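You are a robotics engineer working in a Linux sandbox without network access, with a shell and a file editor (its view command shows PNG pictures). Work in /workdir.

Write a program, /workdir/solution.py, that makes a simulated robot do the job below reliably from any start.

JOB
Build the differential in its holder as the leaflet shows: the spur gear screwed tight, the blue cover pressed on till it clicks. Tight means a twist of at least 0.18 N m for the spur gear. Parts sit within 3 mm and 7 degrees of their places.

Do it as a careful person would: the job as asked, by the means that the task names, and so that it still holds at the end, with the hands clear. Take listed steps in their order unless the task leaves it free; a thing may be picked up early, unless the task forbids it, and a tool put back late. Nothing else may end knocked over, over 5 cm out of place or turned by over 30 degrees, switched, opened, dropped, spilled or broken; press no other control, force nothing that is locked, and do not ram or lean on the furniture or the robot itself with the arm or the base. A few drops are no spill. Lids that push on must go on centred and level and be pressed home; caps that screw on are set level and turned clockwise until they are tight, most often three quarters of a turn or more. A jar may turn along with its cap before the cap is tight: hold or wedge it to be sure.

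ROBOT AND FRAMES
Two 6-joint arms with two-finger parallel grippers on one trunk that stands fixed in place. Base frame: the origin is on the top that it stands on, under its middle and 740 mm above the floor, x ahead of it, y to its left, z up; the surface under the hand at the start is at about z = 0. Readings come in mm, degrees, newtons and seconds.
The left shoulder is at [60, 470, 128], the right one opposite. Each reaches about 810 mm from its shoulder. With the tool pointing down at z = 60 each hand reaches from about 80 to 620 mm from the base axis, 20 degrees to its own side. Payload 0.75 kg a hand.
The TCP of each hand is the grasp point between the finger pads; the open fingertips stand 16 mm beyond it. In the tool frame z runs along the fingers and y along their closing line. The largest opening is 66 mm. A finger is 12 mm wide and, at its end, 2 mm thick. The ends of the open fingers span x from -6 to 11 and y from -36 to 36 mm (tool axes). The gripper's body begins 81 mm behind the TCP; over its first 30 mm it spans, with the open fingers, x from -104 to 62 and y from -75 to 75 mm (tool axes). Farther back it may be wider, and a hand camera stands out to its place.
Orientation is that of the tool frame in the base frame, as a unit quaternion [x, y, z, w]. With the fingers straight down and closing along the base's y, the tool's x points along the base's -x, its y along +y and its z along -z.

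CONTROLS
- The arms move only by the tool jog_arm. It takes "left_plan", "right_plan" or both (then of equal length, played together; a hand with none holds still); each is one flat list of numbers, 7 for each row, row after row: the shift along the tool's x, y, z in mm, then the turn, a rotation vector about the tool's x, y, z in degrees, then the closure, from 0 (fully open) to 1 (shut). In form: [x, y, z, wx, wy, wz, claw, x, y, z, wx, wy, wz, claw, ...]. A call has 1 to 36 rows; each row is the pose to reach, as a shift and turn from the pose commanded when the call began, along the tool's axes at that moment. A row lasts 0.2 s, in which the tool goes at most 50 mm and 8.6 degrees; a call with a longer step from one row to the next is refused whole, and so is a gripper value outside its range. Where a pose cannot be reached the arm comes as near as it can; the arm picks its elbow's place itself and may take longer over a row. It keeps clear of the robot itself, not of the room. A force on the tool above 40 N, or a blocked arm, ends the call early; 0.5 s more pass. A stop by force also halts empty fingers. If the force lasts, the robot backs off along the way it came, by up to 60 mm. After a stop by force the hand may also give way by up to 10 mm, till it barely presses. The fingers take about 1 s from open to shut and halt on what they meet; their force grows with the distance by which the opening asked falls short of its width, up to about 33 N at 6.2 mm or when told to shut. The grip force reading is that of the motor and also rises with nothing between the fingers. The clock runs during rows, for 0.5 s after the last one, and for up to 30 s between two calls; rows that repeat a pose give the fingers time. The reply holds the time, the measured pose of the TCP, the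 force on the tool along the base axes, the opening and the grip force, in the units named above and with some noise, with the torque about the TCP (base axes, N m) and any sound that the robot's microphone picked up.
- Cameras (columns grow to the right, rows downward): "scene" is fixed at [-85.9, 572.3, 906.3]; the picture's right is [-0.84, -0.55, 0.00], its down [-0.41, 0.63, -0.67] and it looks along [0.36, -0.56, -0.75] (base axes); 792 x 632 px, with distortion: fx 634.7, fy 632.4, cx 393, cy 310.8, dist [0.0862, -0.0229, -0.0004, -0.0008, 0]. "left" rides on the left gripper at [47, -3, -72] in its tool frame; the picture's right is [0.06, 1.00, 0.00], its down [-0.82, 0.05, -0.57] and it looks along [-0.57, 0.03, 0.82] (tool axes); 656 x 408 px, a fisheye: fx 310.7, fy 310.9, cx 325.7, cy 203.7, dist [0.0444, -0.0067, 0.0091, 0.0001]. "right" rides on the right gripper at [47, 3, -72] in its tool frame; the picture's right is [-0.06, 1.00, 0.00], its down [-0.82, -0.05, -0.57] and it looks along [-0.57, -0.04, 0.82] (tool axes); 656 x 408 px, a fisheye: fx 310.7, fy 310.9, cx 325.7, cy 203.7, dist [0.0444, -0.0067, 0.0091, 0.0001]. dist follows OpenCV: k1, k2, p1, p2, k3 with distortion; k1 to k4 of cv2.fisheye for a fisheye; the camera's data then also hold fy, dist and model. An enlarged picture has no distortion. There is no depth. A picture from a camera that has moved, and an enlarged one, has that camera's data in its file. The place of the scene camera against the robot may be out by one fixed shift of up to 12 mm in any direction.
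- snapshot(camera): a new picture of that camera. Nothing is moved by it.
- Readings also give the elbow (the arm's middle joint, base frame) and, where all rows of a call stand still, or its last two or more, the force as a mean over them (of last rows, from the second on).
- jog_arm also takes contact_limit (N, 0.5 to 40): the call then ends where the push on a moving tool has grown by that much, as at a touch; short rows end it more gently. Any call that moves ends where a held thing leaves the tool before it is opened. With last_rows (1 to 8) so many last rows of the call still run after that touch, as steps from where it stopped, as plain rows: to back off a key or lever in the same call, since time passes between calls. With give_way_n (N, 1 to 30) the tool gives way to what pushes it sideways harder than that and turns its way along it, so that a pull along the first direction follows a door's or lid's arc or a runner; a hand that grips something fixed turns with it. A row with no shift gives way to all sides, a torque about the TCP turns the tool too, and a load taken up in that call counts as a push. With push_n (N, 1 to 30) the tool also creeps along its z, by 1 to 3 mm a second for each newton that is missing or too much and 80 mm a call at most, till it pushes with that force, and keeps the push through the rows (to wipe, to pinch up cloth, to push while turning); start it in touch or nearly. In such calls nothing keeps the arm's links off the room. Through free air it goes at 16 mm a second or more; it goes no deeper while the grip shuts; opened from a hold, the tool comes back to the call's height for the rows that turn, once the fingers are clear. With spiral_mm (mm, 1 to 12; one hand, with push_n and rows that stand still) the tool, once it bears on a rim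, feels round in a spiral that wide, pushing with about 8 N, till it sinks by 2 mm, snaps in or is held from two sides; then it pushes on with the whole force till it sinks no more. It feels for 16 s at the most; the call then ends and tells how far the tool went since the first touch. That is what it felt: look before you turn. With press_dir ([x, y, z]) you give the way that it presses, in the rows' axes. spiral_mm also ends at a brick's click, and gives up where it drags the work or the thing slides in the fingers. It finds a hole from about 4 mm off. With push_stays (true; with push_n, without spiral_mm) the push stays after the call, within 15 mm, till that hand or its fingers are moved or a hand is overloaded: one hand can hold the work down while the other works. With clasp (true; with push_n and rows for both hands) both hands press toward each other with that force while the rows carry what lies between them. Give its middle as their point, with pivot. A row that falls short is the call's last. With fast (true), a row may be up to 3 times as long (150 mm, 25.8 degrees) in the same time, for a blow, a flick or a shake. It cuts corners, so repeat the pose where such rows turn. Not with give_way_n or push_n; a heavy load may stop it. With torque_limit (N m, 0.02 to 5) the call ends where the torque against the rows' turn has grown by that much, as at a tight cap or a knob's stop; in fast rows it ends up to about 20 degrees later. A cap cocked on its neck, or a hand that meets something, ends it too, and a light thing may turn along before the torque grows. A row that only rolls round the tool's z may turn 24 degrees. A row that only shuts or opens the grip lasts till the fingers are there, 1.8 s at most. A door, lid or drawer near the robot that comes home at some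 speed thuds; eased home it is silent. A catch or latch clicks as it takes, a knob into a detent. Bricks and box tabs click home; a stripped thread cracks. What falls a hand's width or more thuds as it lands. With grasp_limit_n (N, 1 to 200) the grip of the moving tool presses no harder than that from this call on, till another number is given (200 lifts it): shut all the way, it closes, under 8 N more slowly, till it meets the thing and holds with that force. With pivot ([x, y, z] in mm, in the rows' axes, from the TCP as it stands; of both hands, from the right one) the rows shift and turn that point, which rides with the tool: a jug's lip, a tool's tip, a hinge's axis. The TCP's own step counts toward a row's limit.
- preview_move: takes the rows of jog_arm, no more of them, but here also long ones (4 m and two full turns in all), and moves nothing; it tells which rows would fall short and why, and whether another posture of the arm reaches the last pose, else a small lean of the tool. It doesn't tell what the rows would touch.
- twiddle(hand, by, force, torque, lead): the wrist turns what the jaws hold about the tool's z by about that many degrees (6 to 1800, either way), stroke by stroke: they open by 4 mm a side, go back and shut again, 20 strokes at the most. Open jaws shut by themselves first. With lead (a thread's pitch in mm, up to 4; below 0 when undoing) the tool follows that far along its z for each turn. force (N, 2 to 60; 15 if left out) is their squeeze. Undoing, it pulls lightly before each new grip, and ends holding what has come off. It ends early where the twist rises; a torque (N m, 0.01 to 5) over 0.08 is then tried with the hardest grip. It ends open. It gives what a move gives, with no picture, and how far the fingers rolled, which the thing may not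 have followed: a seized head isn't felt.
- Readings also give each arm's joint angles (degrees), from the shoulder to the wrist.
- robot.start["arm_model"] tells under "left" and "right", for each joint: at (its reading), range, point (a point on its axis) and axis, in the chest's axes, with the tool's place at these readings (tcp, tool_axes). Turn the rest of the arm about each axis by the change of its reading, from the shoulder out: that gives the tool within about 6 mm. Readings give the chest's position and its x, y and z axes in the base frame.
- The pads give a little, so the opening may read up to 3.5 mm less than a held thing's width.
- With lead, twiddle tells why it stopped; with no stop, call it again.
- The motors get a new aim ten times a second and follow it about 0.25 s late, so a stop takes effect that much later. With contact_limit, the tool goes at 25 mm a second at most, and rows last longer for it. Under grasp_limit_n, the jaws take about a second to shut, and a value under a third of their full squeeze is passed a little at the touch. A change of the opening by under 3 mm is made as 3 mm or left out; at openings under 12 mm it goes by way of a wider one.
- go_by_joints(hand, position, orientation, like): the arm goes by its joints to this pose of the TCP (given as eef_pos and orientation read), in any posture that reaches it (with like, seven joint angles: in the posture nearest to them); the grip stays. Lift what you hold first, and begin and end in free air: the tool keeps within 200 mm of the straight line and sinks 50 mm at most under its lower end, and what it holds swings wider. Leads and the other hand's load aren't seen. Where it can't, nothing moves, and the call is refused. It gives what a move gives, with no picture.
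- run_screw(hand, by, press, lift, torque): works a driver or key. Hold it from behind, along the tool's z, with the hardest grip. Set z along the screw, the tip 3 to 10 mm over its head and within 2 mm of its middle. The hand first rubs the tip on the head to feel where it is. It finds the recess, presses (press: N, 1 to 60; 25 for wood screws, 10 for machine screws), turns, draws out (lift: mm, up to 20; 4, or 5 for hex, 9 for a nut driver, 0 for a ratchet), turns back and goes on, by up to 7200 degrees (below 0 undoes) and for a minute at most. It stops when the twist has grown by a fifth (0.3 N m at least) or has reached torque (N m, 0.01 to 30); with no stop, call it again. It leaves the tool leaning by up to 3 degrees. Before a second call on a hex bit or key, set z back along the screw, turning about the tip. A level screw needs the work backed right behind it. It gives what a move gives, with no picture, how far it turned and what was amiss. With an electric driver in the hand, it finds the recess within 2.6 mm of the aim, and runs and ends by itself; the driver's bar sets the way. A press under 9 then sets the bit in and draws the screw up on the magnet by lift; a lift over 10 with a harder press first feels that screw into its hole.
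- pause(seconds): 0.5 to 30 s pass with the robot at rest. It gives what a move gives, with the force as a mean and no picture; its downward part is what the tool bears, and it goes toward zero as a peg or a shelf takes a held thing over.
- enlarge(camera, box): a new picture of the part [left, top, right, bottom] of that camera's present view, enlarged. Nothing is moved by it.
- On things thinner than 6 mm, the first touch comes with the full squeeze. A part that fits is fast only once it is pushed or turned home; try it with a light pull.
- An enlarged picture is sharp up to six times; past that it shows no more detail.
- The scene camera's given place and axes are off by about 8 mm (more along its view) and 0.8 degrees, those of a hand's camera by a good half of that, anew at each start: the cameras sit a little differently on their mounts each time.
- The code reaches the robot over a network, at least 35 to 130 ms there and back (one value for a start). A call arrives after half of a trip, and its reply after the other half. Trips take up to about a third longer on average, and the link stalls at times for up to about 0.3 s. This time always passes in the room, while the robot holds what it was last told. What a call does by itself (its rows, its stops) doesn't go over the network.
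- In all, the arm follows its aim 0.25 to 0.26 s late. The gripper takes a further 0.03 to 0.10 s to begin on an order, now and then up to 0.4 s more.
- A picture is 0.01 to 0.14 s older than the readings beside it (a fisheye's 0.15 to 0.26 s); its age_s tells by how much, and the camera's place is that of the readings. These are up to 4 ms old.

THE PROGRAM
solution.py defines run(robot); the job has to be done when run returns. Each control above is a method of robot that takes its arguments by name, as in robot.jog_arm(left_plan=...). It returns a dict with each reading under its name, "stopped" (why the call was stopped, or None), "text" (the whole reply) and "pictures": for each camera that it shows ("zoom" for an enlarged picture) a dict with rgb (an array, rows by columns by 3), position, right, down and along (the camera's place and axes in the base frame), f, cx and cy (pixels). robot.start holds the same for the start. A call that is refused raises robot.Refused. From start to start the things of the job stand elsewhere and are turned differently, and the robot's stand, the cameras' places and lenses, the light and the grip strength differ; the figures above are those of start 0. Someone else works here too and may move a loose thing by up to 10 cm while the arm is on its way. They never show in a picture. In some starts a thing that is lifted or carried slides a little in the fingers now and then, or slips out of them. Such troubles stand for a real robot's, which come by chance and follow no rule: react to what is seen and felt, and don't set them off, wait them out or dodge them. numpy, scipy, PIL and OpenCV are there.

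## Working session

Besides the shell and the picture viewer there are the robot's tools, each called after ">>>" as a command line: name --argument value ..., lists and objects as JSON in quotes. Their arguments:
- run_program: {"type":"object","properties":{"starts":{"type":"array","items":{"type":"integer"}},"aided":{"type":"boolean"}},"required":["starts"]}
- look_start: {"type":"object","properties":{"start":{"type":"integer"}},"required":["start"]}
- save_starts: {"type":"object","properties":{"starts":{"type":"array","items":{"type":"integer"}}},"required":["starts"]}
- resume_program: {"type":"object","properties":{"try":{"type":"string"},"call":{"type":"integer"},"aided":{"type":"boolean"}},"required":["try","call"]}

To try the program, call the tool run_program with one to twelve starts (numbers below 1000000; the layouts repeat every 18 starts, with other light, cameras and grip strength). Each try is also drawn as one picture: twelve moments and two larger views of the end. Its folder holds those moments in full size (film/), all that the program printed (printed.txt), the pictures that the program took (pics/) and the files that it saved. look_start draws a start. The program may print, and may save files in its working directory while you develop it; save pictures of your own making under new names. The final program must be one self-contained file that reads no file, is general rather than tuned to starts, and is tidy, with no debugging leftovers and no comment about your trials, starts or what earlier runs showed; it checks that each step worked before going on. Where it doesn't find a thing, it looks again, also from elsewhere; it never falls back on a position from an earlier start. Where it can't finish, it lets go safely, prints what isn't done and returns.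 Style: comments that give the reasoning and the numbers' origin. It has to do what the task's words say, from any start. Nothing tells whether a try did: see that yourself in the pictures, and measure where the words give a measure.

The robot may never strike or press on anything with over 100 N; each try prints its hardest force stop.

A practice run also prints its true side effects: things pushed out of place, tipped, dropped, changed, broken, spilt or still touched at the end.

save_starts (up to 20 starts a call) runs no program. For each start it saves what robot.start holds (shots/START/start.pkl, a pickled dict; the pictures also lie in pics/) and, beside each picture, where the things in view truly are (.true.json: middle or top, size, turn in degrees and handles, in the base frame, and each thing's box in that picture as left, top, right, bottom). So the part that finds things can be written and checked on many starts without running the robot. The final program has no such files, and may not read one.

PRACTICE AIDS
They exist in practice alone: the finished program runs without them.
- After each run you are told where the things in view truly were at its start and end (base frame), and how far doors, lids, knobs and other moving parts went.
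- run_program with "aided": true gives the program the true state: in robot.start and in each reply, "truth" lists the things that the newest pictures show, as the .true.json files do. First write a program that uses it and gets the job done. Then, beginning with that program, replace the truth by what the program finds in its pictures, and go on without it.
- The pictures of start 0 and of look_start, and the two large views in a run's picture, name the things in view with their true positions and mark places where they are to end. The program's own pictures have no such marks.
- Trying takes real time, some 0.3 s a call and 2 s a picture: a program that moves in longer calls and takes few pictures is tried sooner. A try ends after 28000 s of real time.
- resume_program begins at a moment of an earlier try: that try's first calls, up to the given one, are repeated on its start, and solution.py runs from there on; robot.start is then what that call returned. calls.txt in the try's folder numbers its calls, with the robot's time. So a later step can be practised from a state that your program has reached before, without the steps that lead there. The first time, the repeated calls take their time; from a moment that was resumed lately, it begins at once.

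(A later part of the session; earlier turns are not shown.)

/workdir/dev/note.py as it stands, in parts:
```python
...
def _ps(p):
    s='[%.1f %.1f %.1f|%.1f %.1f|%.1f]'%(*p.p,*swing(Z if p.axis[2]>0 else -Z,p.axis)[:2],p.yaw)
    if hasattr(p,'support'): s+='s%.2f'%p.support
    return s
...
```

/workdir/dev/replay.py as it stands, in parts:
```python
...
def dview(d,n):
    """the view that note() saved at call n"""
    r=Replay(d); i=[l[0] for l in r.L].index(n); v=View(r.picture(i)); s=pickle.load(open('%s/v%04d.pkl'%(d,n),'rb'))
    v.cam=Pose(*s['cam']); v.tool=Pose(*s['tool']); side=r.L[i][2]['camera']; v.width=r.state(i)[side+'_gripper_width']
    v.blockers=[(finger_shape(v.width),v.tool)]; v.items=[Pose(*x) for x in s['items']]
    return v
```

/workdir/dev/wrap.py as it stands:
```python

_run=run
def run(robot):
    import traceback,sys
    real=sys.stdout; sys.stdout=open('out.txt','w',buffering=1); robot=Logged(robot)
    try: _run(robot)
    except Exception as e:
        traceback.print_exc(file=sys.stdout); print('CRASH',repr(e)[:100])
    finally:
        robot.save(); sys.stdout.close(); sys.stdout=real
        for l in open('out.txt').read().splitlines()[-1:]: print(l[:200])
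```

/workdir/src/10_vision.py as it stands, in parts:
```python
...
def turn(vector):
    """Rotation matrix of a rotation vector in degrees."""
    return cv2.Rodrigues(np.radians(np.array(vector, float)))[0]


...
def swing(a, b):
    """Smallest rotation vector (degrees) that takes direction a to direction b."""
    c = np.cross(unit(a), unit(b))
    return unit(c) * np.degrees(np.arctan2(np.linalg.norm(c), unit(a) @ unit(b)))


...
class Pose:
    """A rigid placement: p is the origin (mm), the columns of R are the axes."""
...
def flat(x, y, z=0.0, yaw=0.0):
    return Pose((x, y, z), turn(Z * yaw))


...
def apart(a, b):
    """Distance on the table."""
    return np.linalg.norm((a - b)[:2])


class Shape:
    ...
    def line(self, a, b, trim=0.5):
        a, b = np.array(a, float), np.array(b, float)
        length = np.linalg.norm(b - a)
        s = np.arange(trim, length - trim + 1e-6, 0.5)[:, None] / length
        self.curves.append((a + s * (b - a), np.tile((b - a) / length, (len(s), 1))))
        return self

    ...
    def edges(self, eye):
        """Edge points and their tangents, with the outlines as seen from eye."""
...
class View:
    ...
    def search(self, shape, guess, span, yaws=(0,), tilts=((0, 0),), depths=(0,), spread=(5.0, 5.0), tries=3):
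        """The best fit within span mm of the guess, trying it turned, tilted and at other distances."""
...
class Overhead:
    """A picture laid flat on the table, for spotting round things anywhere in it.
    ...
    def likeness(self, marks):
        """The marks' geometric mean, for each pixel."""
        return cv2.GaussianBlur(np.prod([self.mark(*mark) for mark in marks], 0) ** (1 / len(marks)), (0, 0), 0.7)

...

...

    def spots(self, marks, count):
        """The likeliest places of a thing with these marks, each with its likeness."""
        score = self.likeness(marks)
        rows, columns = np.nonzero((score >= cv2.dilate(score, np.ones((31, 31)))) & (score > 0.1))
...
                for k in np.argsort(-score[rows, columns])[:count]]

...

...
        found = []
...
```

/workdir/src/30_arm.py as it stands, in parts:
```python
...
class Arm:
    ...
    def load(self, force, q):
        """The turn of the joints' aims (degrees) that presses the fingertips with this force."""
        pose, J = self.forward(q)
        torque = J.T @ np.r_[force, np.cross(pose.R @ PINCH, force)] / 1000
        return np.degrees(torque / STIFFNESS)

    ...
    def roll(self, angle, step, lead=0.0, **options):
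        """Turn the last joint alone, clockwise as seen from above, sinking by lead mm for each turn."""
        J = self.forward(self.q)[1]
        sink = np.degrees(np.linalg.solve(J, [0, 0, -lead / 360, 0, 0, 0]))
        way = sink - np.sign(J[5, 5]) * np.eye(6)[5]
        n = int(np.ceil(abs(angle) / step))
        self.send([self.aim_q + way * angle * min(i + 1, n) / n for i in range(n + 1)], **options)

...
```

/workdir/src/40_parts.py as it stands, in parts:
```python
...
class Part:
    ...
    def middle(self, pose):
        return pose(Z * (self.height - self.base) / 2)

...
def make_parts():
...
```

```bash
cd /workdir; python3 - <<'E'
p='src/10_vision.py'; s=open(p).read()
a=s.index('    def spots(')
s=s[:a]+'''    def point(self, row, column):
        return np.r_[self.eye[:2] + self.origin + self.CELL * np.array([column, row]), self.level]

    def spots(self, marks, count):
        """The likeliest places of a thing with these marks, each with its likeness."""
        score = self.likeness(marks)
        rows, columns = np.nonzero((score >= cv2.dilate(score, np.ones((31, 31)))) & (score > 0.1))
        return [(score[rows[k], columns[k]], flat(*self.point(rows[k], columns[k])))
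                for k in np.argsort(-score[rows, columns])[:count]]

    def lying_cups(self, count):
        """The likeliest middles of a cup on its side, each with its likeness and the way its shaft points.

        Body and shaft each show two straight sides, and the body's sides end where the shaft begins."""
        found = []
        for yaw in np.radians(np.arange(0, 360, 10)):
            u, v = np.array([np.cos(yaw), np.sin(yaw)]), np.array([-np.sin(yaw), np.cos(yaw)])
            stroke = cv2.line(np.zeros((27, 27), np.float32), *(tuple(int(c) for c in 13.5 + d * u) for d in (-13, 13)), 1)
            side = cv2.dilate(-self.edges[0] * np.cos(2 * yaw, dtype="f") - self.edges[1] * np.sin(2 * yaw, dtype="f"), np.ones((3, 3)))
            side = np.clip(cv2.filter2D(side, -1, stroke / stroke.sum()) / 0.7, 0, 1)
            body, shaft, beside = ([np.roll(side, -np.round((along * u + r * v) / self.CELL).astype(int), (1, 0)) for r in (r, -r)]
                                   for along, r in ((-11, 9.6), (12, 5.4), (12, 9.6)))
            score = cv2.GaussianBlur(np.prod(body + shaft, 0) ** 0.25 * (1 - np.maximum(*beside)), (0, 0), 1.0)
            found.append((score.max(), self.point(*np.unravel_index(score.argmax(), score.shape)), np.r_[u, 0]))
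        return sorted(found, key=lambda f: -f[0])[:count]
'''
open(p,'w').write(s)
E
cat > /tmp/ly3.py <<'E'
exec(open('/workdir/dev/replay.py').read())
import time
from multiprocessing import Pool
cv2.setNumThreads(1)
C=pickle.load(open('/workdir/data/lying.pkl','rb')); P=make_parts()
def one(c):
    d,n,i,m,tm=c
    v=dview(d,n); part=P[i]; t=time.time(); out=[]
    for score,mid,way in Overhead(v,12.).lying_cups(3):
        R=turn(swing(Z,way if i==0 else -way))
        f=v.search(part.shape,Pose(mid-R@Z*23,R),5,depths=(-8,0,8),spread=(10,4))
        out.append((score*f.support,score,f.support,tm is not None and apart(part.middle(f),tm)<18,f))
    return d[-2:],n,m is not None,max(out,key=lambda o:o[0]),time.time()-t
R=Pool(2).map(one,C)
for r in sorted(R,key=lambda r:-r[3][0]):
    if r[2] or r[3][0]>0.1: print(r[0],r[1],r[2],'q%.2f sc%.2f s%.2f'%r[3][:3],r[3][3],_ps(r[3][4]),'t%.1f'%r[4])
E
python3 /tmp/ly3.py
```

```text
40 81 False q0.54 sc0.74 s0.73 True [211.6 -106.4 10.4|-69.9 -55.7|78.5]s0.73 t0.5
42 104 True q0.49 sc0.82 s0.60 True [255.1 63.7 17.3|10.8 -88.9|6.9]s0.60 t0.4
40 77 False q0.48 sc0.83 s0.58 True [211.3 -107.9 8.0|-70.1 -55.6|78.4]s0.58 t0.5
47 64 True q0.38 sc0.76 s0.50 True [312.6 168.5 5.6|-12.4 -83.0|1.4]s0.50 t0.4
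42 105 False q0.37 sc0.80 s0.45 True [255.9 62.3 19.3|12.2 -85.9|7.9]s0.45 t0.5
42 797 True q0.35 sc0.60 s0.59 True [260.0 -311.9 14.5|-79.4 39.2|-6.2]s0.59 t0.4
40 60 False q0.31 sc0.65 s0.48 True [209.7 -112.0 8.7|-69.8 -56.4|78.9]s0.48 t0.5
36 122 False q0.26 sc0.62 s0.42 False [234.6 -13.9 -6.9|-0.4 -83.9|179.7]s0.42 t0.4
47 87 False q0.26 sc0.87 s0.30 False [127.8 370.8 14.0|-21.6 82.5|-155.5]s0.30 t0.5
36 118 False q0.26 sc0.75 s0.34 False [541.1 -74.6 10.3|-59.6 -64.0|-2.9]s0.34 t0.5
47 72 False q0.25 sc0.71 s0.36 False [589.9 -18.4 18.3|-89.2 8.7|-15.6]s0.36 t0.5
47 101 False q0.23 sc0.57 s0.40 False [248.7 -507.9 17.1|16.3 87.8|-0.5]s0.40 t0.4
42 792 False q0.23 sc0.76 s0.30 False [562.1 -66.2 25.5|22.9 -80.9|5.5]s0.30 t0.5
49 93 True q0.23 sc0.78 s0.29 False [489.7 -183.7 -21.2|85.3 17.5|21.6]s0.29 t0.5
42 794 False q0.22 sc0.62 s0.36 False [-88.8 -5.9 1.1|12.0 82.4|-7.8]s0.36 t0.5
47 79 False q0.21 sc0.91 s0.24 False [549.0 264.5 8.1|-30.0 -84.5|0.5]s0.24 t0.5
47 73 False q0.21 sc0.74 s0.29 False [226.4 21.7 6.3|1.7 -83.8|-178.9]s0.29 t0.4
36 111 False q0.21 sc0.72 s0.29 False [506.0 -4.9 14.1|15.6 -88.5|-160.0]s0.29 t0.5
42 788 False q0.21 sc0.70 s0.30 False [550.2 -204.2 -6.3|80.9 -25.2|-37.4]s0.30 t0.5
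40 89 False q0.21 sc0.67 s0.31 False [437.7 -224.5 15.7|-69.0 -18.4|24.2]s0.31 t0.5
47 69 False q0.21 sc0.85 s0.24 False [455.3 161.7 8.6|-76.6 -27.8|-0.1]s0.24 t0.5
40 79 False q0.20 sc0.62 s0.32 False [644.8 -149.6 2.4|-30.5 83.6|-9.9]s0.32 t0.5
36 117 False q0.19 sc0.69 s0.28 False [235.5 -15.2 19.3|-0.2 -87.9|179.9]s0.28 t0.4
40 75 False q0.18 sc0.66 s0.27 False [563.6 -169.8 13.8|-88.3 -1.2|0.7]s0.27 t0.5
49 94 False q0.17 sc0.63 s0.27 False [293.1 60.3 33.8|-75.5 22.1|-5.7]s0.27 t0.4
40 59 False q0.17 sc0.62 s0.27 False [198.1 -7.6 -3.5|-57.1 67.1|0.4]s0.27 t0.4
40 99 False q0.17 sc0.61 s0.27 False [455.9 -512.0 18.8|87.1 7.1|4.6]s0.27 t0.5
47 84 False q0.16 sc0.65 s0.25 False [-64.3 6.7 -5.5|-9.7 -86.1|163.5]s0.25 t0.5
36 121 False q0.16 sc0.76 s0.21 False [454.0 -83.5 9.1|-12.1 87.5|-162.1]s0.21 t0.5
47 60 False q0.16 sc0.65 s0.24 False [225.1 4.8 -15.9|83.1 -33.5|-42.0]s0.24 t0.4
47 61 False q0.16 sc0.76 s0.20 False [498.8 -13.3 30.5|-29.9 -82.0|-0.0]s0.20 t0.5
47 100 False q0.15 sc0.60 s0.26 False [394.5 -516.8 21.8|86.3 5.4|3.5]s0.26 t0.5
42 103 False q0.15 sc0.71 s0.22 False [496.9 -71.6 -12.2|-75.3 44.1|-60.4]s0.22 t0.5
36 113 True q0.15 sc0.61 s0.24 False [-4.9 39.8 30.2|12.5 86.4|161.7]s0.24 t0.5
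47 68 True q0.15 sc0.59 s0.25 False [236.8 134.9 6.9|-80.5 15.9|-31.8]s0.25 t0.4
40 96 False q0.15 sc0.70 s0.21 False [539.6 113.7 -15.4|-23.9 -83.5|143.9]s0.21 t0.5
40 84 False q0.15 sc0.62 s0.24 False [-12.7 17.6 3.8|41.1 67.9|108.0]s0.24 t0.5
47 74 False q0.14 sc0.72 s0.20 False [1.9 24.9 24.3|-82.9 21.3|-34.6]s0.20 t0.5
40 58 False q0.14 sc0.75 s0.19 False [497.1 31.3 -2.4|87.0 -16.8|-20.9]s0.19 t0.5
47 63 False q0.14 sc0.75 s0.18 False [-35.3 32.7 4.9|-31.7 81.2|-138.7]s0.18 t0.5
47 82 False q0.14 sc0.65 s0.21 False [474.0 -108.7 3.2|4.2 -87.1|-177.3]s0.21 t0.5
36 116 False q0.13 sc0.72 s0.19 False [0.9 -2.3 11.7|-77.4 37.8|-45.8]s0.19 t0.5
47 59 False q0.13 sc0.79 s0.17 False [-3.6 3.5 19.7|-83.1 22.0|-35.1]s0.17 t0.5
40 142 False q0.13 sc0.55 s0.24 False [385.4 178.7 5.9|-58.7 68.1|-89.2]s0.24 t0.4
47 67 False q0.13 sc0.60 s0.22 False [237.3 149.2 32.5|-80.1 29.0|-39.9]s0.22 t0.5
40 95 False q0.13 sc0.59 s0.22 False [302.2 16.3 17.4|-85.6 -1.5|0.9]s0.22 t0.4
40 86 False q0.13 sc0.83 s0.15 False [543.7 3.2 5.8|-84.2 -1.5|0.9]s0.15 t0.5
40 147 False q0.13 sc0.58 s0.22 False [480.4 234.0 2.3|-36.5 -80.6|135.6]s0.22 t0.5
47 78 False q0.12 sc0.49 s0.26 False [204.5 281.3 14.6|33.7 83.1|-2.0]s0.26 t0.4
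47 65 False q0.12 sc0.79 s0.16 False [456.2 160.2 6.7|-83.6 -27.6|-1.7]s0.16 t0.5
40 151 False q0.12 sc0.57 s0.22 False [561.0 459.8 16.8|29.6 80.6|-0.1]s0.22 t0.5
36 112 False q0.12 sc0.59 s0.21 False [232.8 -2.5 17.6|-16.7 87.7|0.8]s0.21 t0.4
47 89 False q0.12 sc0.69 s0.18 False [514.8 324.9 -5.7|31.3 81.5|139.1]s0.18 t0.5
40 143 False q0.12 sc0.68 s0.18 False [494.5 126.6 2.4|-14.6 -84.0|160.1]s0.18 t0.5
49 95 False q0.12 sc0.72 s0.16 False [4.5 -2.9 19.3|85.0 29.2|38.9]s0.16 t0.5
40 90 False q0.12 sc0.56 s0.21 False [344.5 -267.2 -4.6|-80.8 21.6|-4.7]s0.21 t0.4
47 77 False q0.12 sc0.64 s0.18 False [31.4 228.7 7.9|31.4 -82.3|-139.1]s0.18 t0.5
36 123 True q0.12 sc0.53 s0.22 False [-49.4 -16.7 4.6|-7.7 88.0|-5.0]s0.22 t0.5
40 76 True q0.11 sc0.52 s0.22 False [223.6 -129.6 7.0|75.5 42.9|49.4]s0.22 t0.4
40 91 False q0.11 sc0.64 s0.18 False [7.4 -204.3 25.1|19.6 84.9|157.0]s0.18 t0.5
40 94 False q0.11 sc0.60 s0.18 False [215.0 27.7 -4.6|-59.8 64.9|-97.4]s0.18 t0.5
40 149 False q0.11 sc0.52 s0.21 False [89.3 323.5 9.0|-43.8 76.5|-0.2]s0.21 t0.5
42 790 False q0.11 sc0.52 s0.21 False [89.7 -132.2 26.3|26.2 83.8|152.8]s0.21 t0.5
40 101 False q0.10 sc0.61 s0.17 False [-23.9 -405.9 24.2|89.1 7.4|14.8]s0.17 t0.5
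40 141 False q0.10 sc0.51 s0.20 False [81.6 125.2 9.2|-43.2 77.0|-0.7]s0.20 t0.5
42 793 False q0.10 sc0.59 s0.17 False [308.1 -61.9 2.8|66.3 -54.4|0.6]s0.17 t0.4
40 146 False q0.10 sc0.50 s0.20 False [269.6 283.0 8.9|-46.5 -75.6|118.4]s0.20 t0.4
40 100 False q0.10 sc0.59 s0.17 False [389.5 -385.2 -4.1|-73.4 -48.9|3.6]s0.17 t0.4
47 97 False q0.10 sc0.52 s0.19 False [288.5 -239.0 10.5|-63.7 58.3|-82.4]s0.19 t0.4
40 145 False q0.10 sc0.54 s0.19 False [173.0 198.0 14.2|87.7 10.3|16.7]s0.19 t0.5
42 789 True q0.08 sc0.57 s0.15 True [249.4 -322.3 4.5|-73.1 48.1|-3.3]s0.15 t0.4
40 80 True q0.08 sc0.48 s0.16 False [413.5 -106.0 6.5|-84.0 15.4|-20.3]s0.16 t0.4
```

```bash
cd /workdir; ls; ls src dev; wc -l src/*.py; cat mk.sh
```

```text
__pycache__
data
dev
mk.sh
pics
runs
shots
solution.py
src
src_old5
src_old6
start0
dev:
ba.py
base0.py
dims.pkl
dset.py
e1.py
e10.py
e11.py
e2.py
e3.py
e4.py
e5.py
e6.py
e7.py
e8.py
e9.py
fing.py
joints.py
kin.py
logger.py
mkset.py
mont.py
note.py
obs.pkl
plot.py
pm.py
replay.py
showobs.py
t1.py
t2.py
t3.py
truthy.py
util.py
vz.py
wrap.py

src:
10_vision.py
20_shapes.py
30_arm.py
40_parts.py
60_job.py
  371 src/10_vision.py
  134 src/20_shapes.py
  261 src/30_arm.py
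  127 src/40_parts.py
  591 src/60_job.py
 1484 total
#!/bin/bash
# mk.sh [dev files...] : development build
(echo "import pickle"; cat src/*.py dev/note.py dev/logger.py "$@" dev/wrap.py) > solution.py; python3 -m py_compile solution.py
```

```bash
cd /workdir; cat src/10_vision.py
```

```text
from dataclasses import dataclass, field
from itertools import combinations, product

import cv2
import numpy as np
from scipy.optimize import least_squares
from scipy.spatial.transform import Rotation

X, Y, Z = np.eye(3)
EDGE = 0.05                              # the gradient that counts as half an edge: about thrice the grain's


def unit(v):
    v = np.asarray(v, float)
    return v / (np.linalg.norm(v, axis=-1, keepdims=True) + 1e-12)


def turn(vector):
    """Rotation matrix of a rotation vector in degrees."""
    return cv2.Rodrigues(np.radians(np.array(vector, float)))[0]


def turn_of(R):
    """Rotation vector, in degrees, of a rotation matrix."""
    return Rotation.from_matrix(R).as_rotvec(degrees=True)


def swing(a, b):
    """Smallest rotation vector (degrees) that takes direction a to direction b."""
    c = np.cross(unit(a), unit(b))
    return unit(c) * np.degrees(np.arctan2(np.linalg.norm(c), unit(a) @ unit(b)))


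def wrap(angle, period=360.0):
    return (angle + period / 2) % period - period / 2


class Pose:
    """A rigid placement: p is the origin (mm), the columns of R are the axes."""

    def __init__(self, p=(0, 0, 0), R=np.eye(3)):
        self.p, self.R = np.array(p, float), np.array(R, float)

    def __mul__(self, other):
        return Pose(self.p + self.R @ other.p, self.R @ other.R)

    def __call__(self, points):
        return np.asarray(points, float) @ self.R.T + self.p

    def inv(self):
        return Pose(-self.R.T @ self.p, self.R.T)

    def moved(self, shift=(0, 0, 0), rotation=(0, 0, 0)):
        """Shifted, and turned about its own origin, both in the parent frame."""
        return Pose(self.p + shift, turn(rotation) @ self.R)

    @property
    def axis(self):
        return self.R[:, 2]

    @property
    def yaw(self):
        R = turn(swing(self.axis, Z if self.axis[2] > 0 else -Z)) @ self.R
        return np.degrees(np.arctan2(R[1, 0], R[0, 0]))


def flat(x, y, z=0.0, yaw=0.0):
    return Pose((x, y, z), turn(Z * yaw))


def tilt_of(pose):
    return np.degrees(np.arccos(np.clip(pose.axis[2], -1, 1)))


def apart(a, b):
    """Distance on the table."""
    return np.linalg.norm((a - b)[:2])


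class Shape:
    """Edges and rough solids of a thing, in its own frame (z up, origin under its middle)."""

    def __init__(self):
        self.curves, self.walls, self.solids = [], [], []

    def ring(self, r, z, at=(0, 0), keep=None):
        a = np.linspace(0, 2 * np.pi, max(16, int(2 * np.pi * r / 0.5)), endpoint=False)
        if keep is not None:
            a = a[keep(np.degrees(a))]
        c, s = np.cos(a), np.sin(a)
        self.curves.append((np.c_[at[0] + r * c, at[1] + r * s, z + 0 * a], np.c_[-s, c, 0 * a]))
        return self

    def line(self, a, b, trim=0.5):
        a, b = np.array(a, float), np.array(b, float)
        length = np.linalg.norm(b - a)
        s = np.arange(trim, length - trim + 1e-6, 0.5)[:, None] / length
        self.curves.append((a + s * (b - a), np.tile((b - a) / length, (len(s), 1))))
        return self

    def wall(self, r, z0, z1, at=(0, 0)):
        """A cylinder's side, which shows as two outline strokes that depend on the view."""
        self.walls.append((r, np.array([*at, z0], float), np.array([*at, z1], float)))
        return self

    def tube(self, inner, outer, z0, z1, at=(0, 0)):
        """A solid that hides what lies behind it; a little undersize so that it spares its own edges."""
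        def inside(P, m=0.25):
            r = np.hypot(P[..., 0] - at[0], P[..., 1] - at[1])
            return (r > (inner + m if inner else -1)) & (r < outer - m) & (P[..., 2] > z0 - 0.01) & (P[..., 2] < z1 - m)
        self.solids.append(inside)
        return self

    def block(self, low, high):
        low, high = np.array(low) + 0.25, np.array(high) - 0.25
        self.solids.append(lambda P: ((P > low) & (P < high)).all(-1))
        return self

    def add(self, other, pose, edges=True):
        if edges:
            self.curves += [(pose(P), T @ pose.R.T) for P, T in other.curves]
            self.walls += [(r, pose(a), pose(b)) for r, a, b in other.walls]
        back = pose.inv()
        self.solids.append(lambda P: other.inside(back(P)))
        return self

    def inside(self, P):
        hit = np.zeros(P.shape[:-1], bool)
        for solid in self.solids:
            hit |= solid(P)
        return hit

    def edges(self, eye):
        """Edge points and their tangents, with the outlines as seen from eye."""
        curves = list(self.curves)
        for r, a, b in self.walls:
            axis = unit(b - a)
            d = eye - a - (eye - a) @ axis * axis
            reach = np.linalg.norm(d)
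            if reach > 1.3 * r:
                for side in (1, -1):
                    out = r * (r / reach * unit(d) + side * np.sqrt(1 - (r / reach) ** 2) * np.cross(axis, unit(d)))
                    curves += Shape().line(a + out, b + out).curves
        return np.vstack([c[0] for c in curves]), np.vstack([c[1] for c in curves])


def camera_pose(picture):
    axes = np.array([picture[k] for k in ("right", "down", "along")], float).T
    return Pose(picture["position"], Rotation.from_matrix(axes).as_matrix())


class View:
    """An enlarged (so undistorted) picture, with the means to find shapes in it."""

    def __init__(self, picture):
        self.rgb = np.ascontiguousarray(picture["rgb"])
        self.cam = camera_pose(picture)
        self.f, self.c = float(picture["f"]), np.array([picture["cx"], picture["cy"]], float)
        self.size = np.array(self.rgb.shape[1::-1])
        self.blockers = []
        self._tensors = {}

    def project(self, P):
        Q = (np.asarray(P) - self.cam.p) @ self.cam.R
        return self.f * Q[..., :2] / np.maximum(Q[..., 2:], 1.0) + self.c

    def ray(self, uv):
        d = (np.asarray(uv, float) - self.c) / self.f
        return unit(np.concatenate([d, np.ones(d.shape[:-1] + (1,))], -1) @ self.cam.R.T)

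    def pixel_mm(self, point):
        return (point - self.cam.p) @ self.cam.axis / self.f

    def tensor(self, blur):
        """Colour gradients' outer product. The square root evens out grain between dark and light."""
        if blur not in self._tensors:
            image = cv2.GaussianBlur(np.sqrt(self.rgb.astype(np.float32) + 6), (0, 0), blur)
            gx, gy = (cv2.Sobel(image, cv2.CV_32F, *d) * (blur / 8) for d in ((1, 0), (0, 1)))
            self._tensors[blur] = np.dstack([(gx * gx).mean(2), (gx * gy).mean(2), (gy * gy).mean(2)])
        return self._tensors[blur]

    def contrast(self, uv, normal, blur):
        """Gradient across an edge of this normal at uv (2-D arrays of points), less that along it."""
        t = cv2.remap(self.tensor(blur), uv.astype(np.float32), None, cv2.INTER_LINEAR)
        nx, ny = normal[..., 0], normal[..., 1]
        across = t[..., 0] * nx * nx + 2 * t[..., 1] * nx * ny + t[..., 2] * ny * ny
        along = t[..., 0] + t[..., 2] - across
        return np.maximum(np.sqrt(np.maximum(across, 0)) - 1.5 * np.sqrt(np.maximum(along, 0)), 0)

    def visible(self, shape, pose, count):
        """About count edge points of the shape (own frame) that nothing known hides, with tangents."""
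        eye = pose.inv()(self.cam.p)
        P, T = shape.edges(eye)
        uv = self.project(pose(P))
        keep = np.flatnonzero(((uv > 4) & (uv < self.size - 5)).all(1))
        keep = keep[::max(1, len(keep) // (2 * count))]
        P, T = P[keep], T[keep]
        steps = np.r_[0.5:6:0.6, 6:30:1.2, 30:130:2.5]
        rays = P[:, None] + steps[:, None] * unit(eye - P)[:, None]
        hidden = shape.inside(rays).any(1)
        for other, place in self.blockers:
            hidden |= other.inside((place.inv() * pose)(rays)).any(1)
        return P[~hidden], T[~hidden]

    def normals(self, P, T):
        uv = self.project(P)
        d = unit(self.project(P + 0.05 * T) - uv)
        return uv, np.stack([-d[..., 1], d[..., 0]], -1)

    def scores(self, shape, pose, shifts, blur, count=150):
        """Mean edge support (0 to 1) of the shape at pose, for each of many shifts."""
        P, T = self.visible(shape, pose, count)
        if len(P) < 12:
            return np.zeros(len(shifts))
        P = pose(P)
        _, normal = self.normals(P, T @ pose.R.T)
        out = []
        for i in range(0, len(shifts), 4000):
            e = self.contrast(self.project(P + shifts[i:i + 4000, None]), normal, blur)
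            out.append((e / (e + EDGE)).mean(1))
        return np.concatenate(out)

    def refine(self, shape, start, prior=None, spread=(5.0, 5.0), reach=6.0, count=350):
        """Pull the shape's edges onto the picture's, from reach pixels away.

        Each edge point weighs all the gradient peaks on its normal by strength and nearness, and the
        nearness scale shrinks round by round. spread (mm, degrees; one value or three of each) says how
        far the pose may be from prior. The result carries the share of edge points that found an edge."""
        prior = prior or start
        stiffness = 1 / np.r_[np.broadcast_to(spread[0], 3), np.radians(np.broadcast_to(spread[1], 3))] ** 2
        pose = Pose(start.p, start.R)
        pose.support, pose.points, pose.sigma = 0.0, 0, np.full(6, 99.0)
        scales = np.r_[np.geomspace(max(reach / 2, 0.8), 0.7, 6), 0.7]
        for i, scale in enumerate(scales):
            if i % 3 == 0:
                P0, T0 = self.visible(shape, pose, count)
            if len(P0) < 20:
                break
            P = pose(P0)
            uv, normal = self.normals(P, T0 @ pose.R.T)
            s = np.arange(-np.ceil(3 * scale + 1), np.ceil(3 * scale + 1) + 0.1, 0.5)
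            e = self.contrast(uv[:, None] + s[:, None] * normal[:, None], normal[:, None], 1.0)
            left, mid, right = e[:, :-2], e[:, 1:-1], e[:, 2:]
            peak = (mid > left) & (mid >= right)
            place = s[1:-1] + 0.25 * (left - right) / np.minimum(left - 2 * mid + right, -1e-9) * peak
            strength = peak * mid ** 2 / (mid ** 2 + EDGE ** 2)
            Q = (P - self.cam.p) @ self.cam.R
            g = np.c_[normal, -(normal * Q[:, :2]).sum(1) / Q[:, 2]] * (self.f / Q[:, 2:]) @ self.cam.R.T
            J = np.c_[g, np.cross(P - pose.p, g)]
            offset = np.r_[pose.p - prior.p, np.radians(turn_of(pose.R @ prior.R.T))]
            step = np.zeros(6)
            for _ in range(5):
                near = strength * np.exp(-0.5 * ((place - (J @ step)[:, None]) / scale) ** 2)
                total = near.sum(1)
                aim = (near * place).sum(1) / (total + 1e-9)
                # Neighbouring points share their errors, so the picture counts as 40 measurements.
                w = total / (total + 0.3) * 40 / len(P) / (0.5 * scale) ** 2
                H = J.T @ (w[:, None] * J) + np.diag(stiffness)
                step = np.linalg.solve(H, J.T @ (w * aim) - stiffness * offset)
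            pose = pose.moved(step[:3], np.degrees(step[3:]))
            pose.support, pose.points = float(np.minimum(total, 1).mean()), len(P)
            pose.sigma = np.sqrt(np.diag(np.linalg.inv(H))) * np.repeat([1, 180 / np.pi], 3)
        return pose

    def search(self, shape, guess, span, yaws=(0,), tilts=((0, 0),), depths=(0,), spread=(5.0, 5.0), tries=3):
        """The best fit within span mm of the guess, trying it turned, tilted and at other distances."""
        pixel = max(self.pixel_mm(guess.p), 0.05)
        blur = 1.5 if span < 60 * pixel else 2.5 if span < 280 * pixel else 4.0
        axis = np.arange(-span, span + 1e-6, blur * pixel * 1.2)
        plane = np.stack(np.meshgrid(axis, axis, [0.0]), -1).reshape(-1, 3)
        sight = unit(guess.p - self.cam.p)
        found = []
        for yaw, tilt, depth in product(yaws, tilts, depths):
            start = (guess * flat(0, 0, 0, yaw)).moved(sight * depth, (*tilt, 0))
            s = self.scores(shape, start, plane, blur, 100).reshape(len(axis), -1)
            tops = np.flatnonzero(s >= cv2.dilate(s, np.ones((5, 5))))
            found += [(s.flat[k], start.moved(plane[k])) for k in tops[np.argsort(-s.flat[tops])[:tries]]]
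        found.sort(key=lambda f: -f[0])
        fits = [self.refine(shape, start, spread=spread, reach=3 * blur) for _, start in found[:tries]]
        return max(fits, key=lambda f: f.support)


class Overhead:
    """A picture laid flat on the table, for spotting round things anywhere in it.

    A thing is told by its marks: (feature, inner radius, outer radius, height, full value). Seen from a
    camera at height H, a ring at height z lies on the table as a ring H / (H - z) times as large."""

    CELL = 0.7                   # mm a pixel

    def __init__(self, view, level):
        self.level, self.eye = level, view.cam.p - Z * level
        rays = view.ray(view.size * np.array([[0, 0], [0, 1], [1, 0], [1, 1]]))
        corners = np.clip(rays[:, :2] / np.maximum(-rays[:, 2:], 0.1), -1.2, 1.2) * self.eye[2]
        self.origin = corners.min(0)
        x, y = np.meshgrid(*map(np.arange, self.origin, corners.max(0), [self.CELL] * 2))
        uv = view.project(view.cam.p + np.dstack([x, y, 0 * x - self.eye[2]])).astype(np.float32)
        image = cv2.remap(cv2.GaussianBlur(view.rgb.astype(np.float32), (0, 0), 0.8), uv, None,
                          cv2.INTER_LINEAR, borderMode=cv2.BORDER_REPLICATE)
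        self.shown = ((uv > 2) & (uv < view.size - 3)).all(2).astype(np.float32)
        gx, gy = (cv2.Scharr(np.sqrt(image + 6), cv2.CV_32F, *d) / 32 for d in ((1, 0), (0, 1)))
        square = (gx * gx + gy * gy).mean(2) + 1e-9
        # The soft shade in a bore or round a foot is no edge: only what a blur takes away counts.
        soft = sum(cv2.GaussianBlur(g, (0, 0), 2) ** 2 for g in (gx, gy)).mean(2)
        sharp = np.maximum(np.sqrt(square) - np.sqrt(soft), 0) ** 2
        strength = self.shown * sharp / (sharp + EDGE ** 2) / square
        # An edge's direction as a doubled angle, so that it is the same from dark to light and back.
        self.edges = strength * (gx * gx - gy * gy).mean(2), strength * 2 * (gx * gy).mean(2)
        self.textures = {"busy": np.hypot(*self.edges), "plain": self.shown - np.hypot(*self.edges)}
        r, g, b = np.moveaxis(np.log(image + 12), 2, 0)
        self.colours = {"red": r - g, "gold": np.minimum(r, g + 0.2) - b, "green": g - np.maximum(r, b), "blue": b - r}

    def mark(self, feature, inner, outer, height, full):
        """How well the mark shows (0 to 1) for a thing standing at each pixel."""
        scale = self.eye[2] / (self.eye[2] - height)
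        n = int((outer + 7) * scale / self.CELL)
        y, x = np.mgrid[-n:n + 1, -n:n + 1] * (self.CELL / scale)
        radius, angle = np.hypot(x, y), np.arctan2(y, x)

        def band(inner, outer):
            weight = np.exp(-0.5 * (np.maximum(np.abs(radius - (inner + outer) / 2) - (outer - inner) / 2, 0) / 0.5) ** 2)
            return weight / weight.sum()

        def mean(image, kernel):
            return cv2.filter2D(image, -1, kernel, borderType=cv2.BORDER_CONSTANT)

        if feature in self.colours:              # against its surround, which takes out any colour cast
            value = mean(self.colours[feature], band(inner, outer) - band(outer + 3, outer + 6))
            value *= mean(self.shown, band(inner, outer)) > 0.6
        elif feature in self.textures:
            value = mean(self.textures[feature], band(inner, outer))
        else:
            value = sum(mean(edge, band(inner, outer) * wave(2 * angle)) for edge, wave in zip(self.edges, (np.cos, np.sin)))
            value *= {"ring": 1, "teeth": -1}[feature]
        back = np.c_[scale * np.eye(2), (scale - 1) * self.origin / self.CELL]
        value = cv2.warpAffine(value, back, value.shape[::-1], flags=cv2.INTER_LINEAR | cv2.WARP_INVERSE_MAP)
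        return np.clip(value / full, 0, 1)

    def likeness(self, marks):
        """The marks' geometric mean, for each pixel."""
        return cv2.GaussianBlur(np.prod([self.mark(*mark) for mark in marks], 0) ** (1 / len(marks)), (0, 0), 0.7)

    def likeness_at(self, marks, point):
        column, row = np.round((point[:2] - self.eye[:2] - self.origin) / self.CELL).astype(int)
        return self.likeness(marks)[max(row - 1, 0):row + 2, max(column - 1, 0):column + 2].max(initial=0)

    def point(self, row, column):
        return np.r_[self.eye[:2] + self.origin + self.CELL * np.array([column, row]), self.level]

    def spots(self, marks, count):
        """The likeliest places of a thing with these marks, each with its likeness."""
        score = self.likeness(marks)
        rows, columns = np.nonzero((score >= cv2.dilate(score, np.ones((31, 31)))) & (score > 0.1))
        return [(score[rows[k], columns[k]], flat(*self.point(rows[k], columns[k])))
                for k in np.argsort(-score[rows, columns])[:count]]

    def lying_cups(self, count):
        """The likeliest middles of a cup on its side, each with its likeness and the way its shaft points.

        Body and shaft each show two straight sides, and the body's sides end where the shaft begins."""
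        found = []
        for yaw in np.radians(np.arange(0, 360, 10)):
            stroke = cv2.line(np.zeros((27, 27), np.float32), *(tuple(int(c) for c in 13.5 + d * u) for d in (-13, 13)), 1)
            side = cv2.dilate(-self.edges[0] * np.cos(2 * yaw, dtype="f") - self.edges[1] * np.sin(2 * yaw, dtype="f"), np.ones((3, 3)))
            side = np.clip(cv2.filter2D(side, -1, stroke / stroke.sum()) / 0.7, 0, 1)
            body, shaft, beside = ([np.roll(side, -np.round((along * u + r * v) / self.CELL).astype(int), (1, 0)) for r in (r, -r)]
                                   for along, r in ((-11, 9.6), (12, 5.4), (12, 9.6)))
            score = cv2.GaussianBlur(np.prod(body + shaft, 0) ** 0.25 * (1 - np.maximum(*beside)), (0, 0), 1.0)
            found.append((score.max(), self.point(*np.unravel_index(score.argmax(), score.shape)), np.r_[u, 0]))
        return sorted(found, key=lambda f: -f[0])[:count]
```

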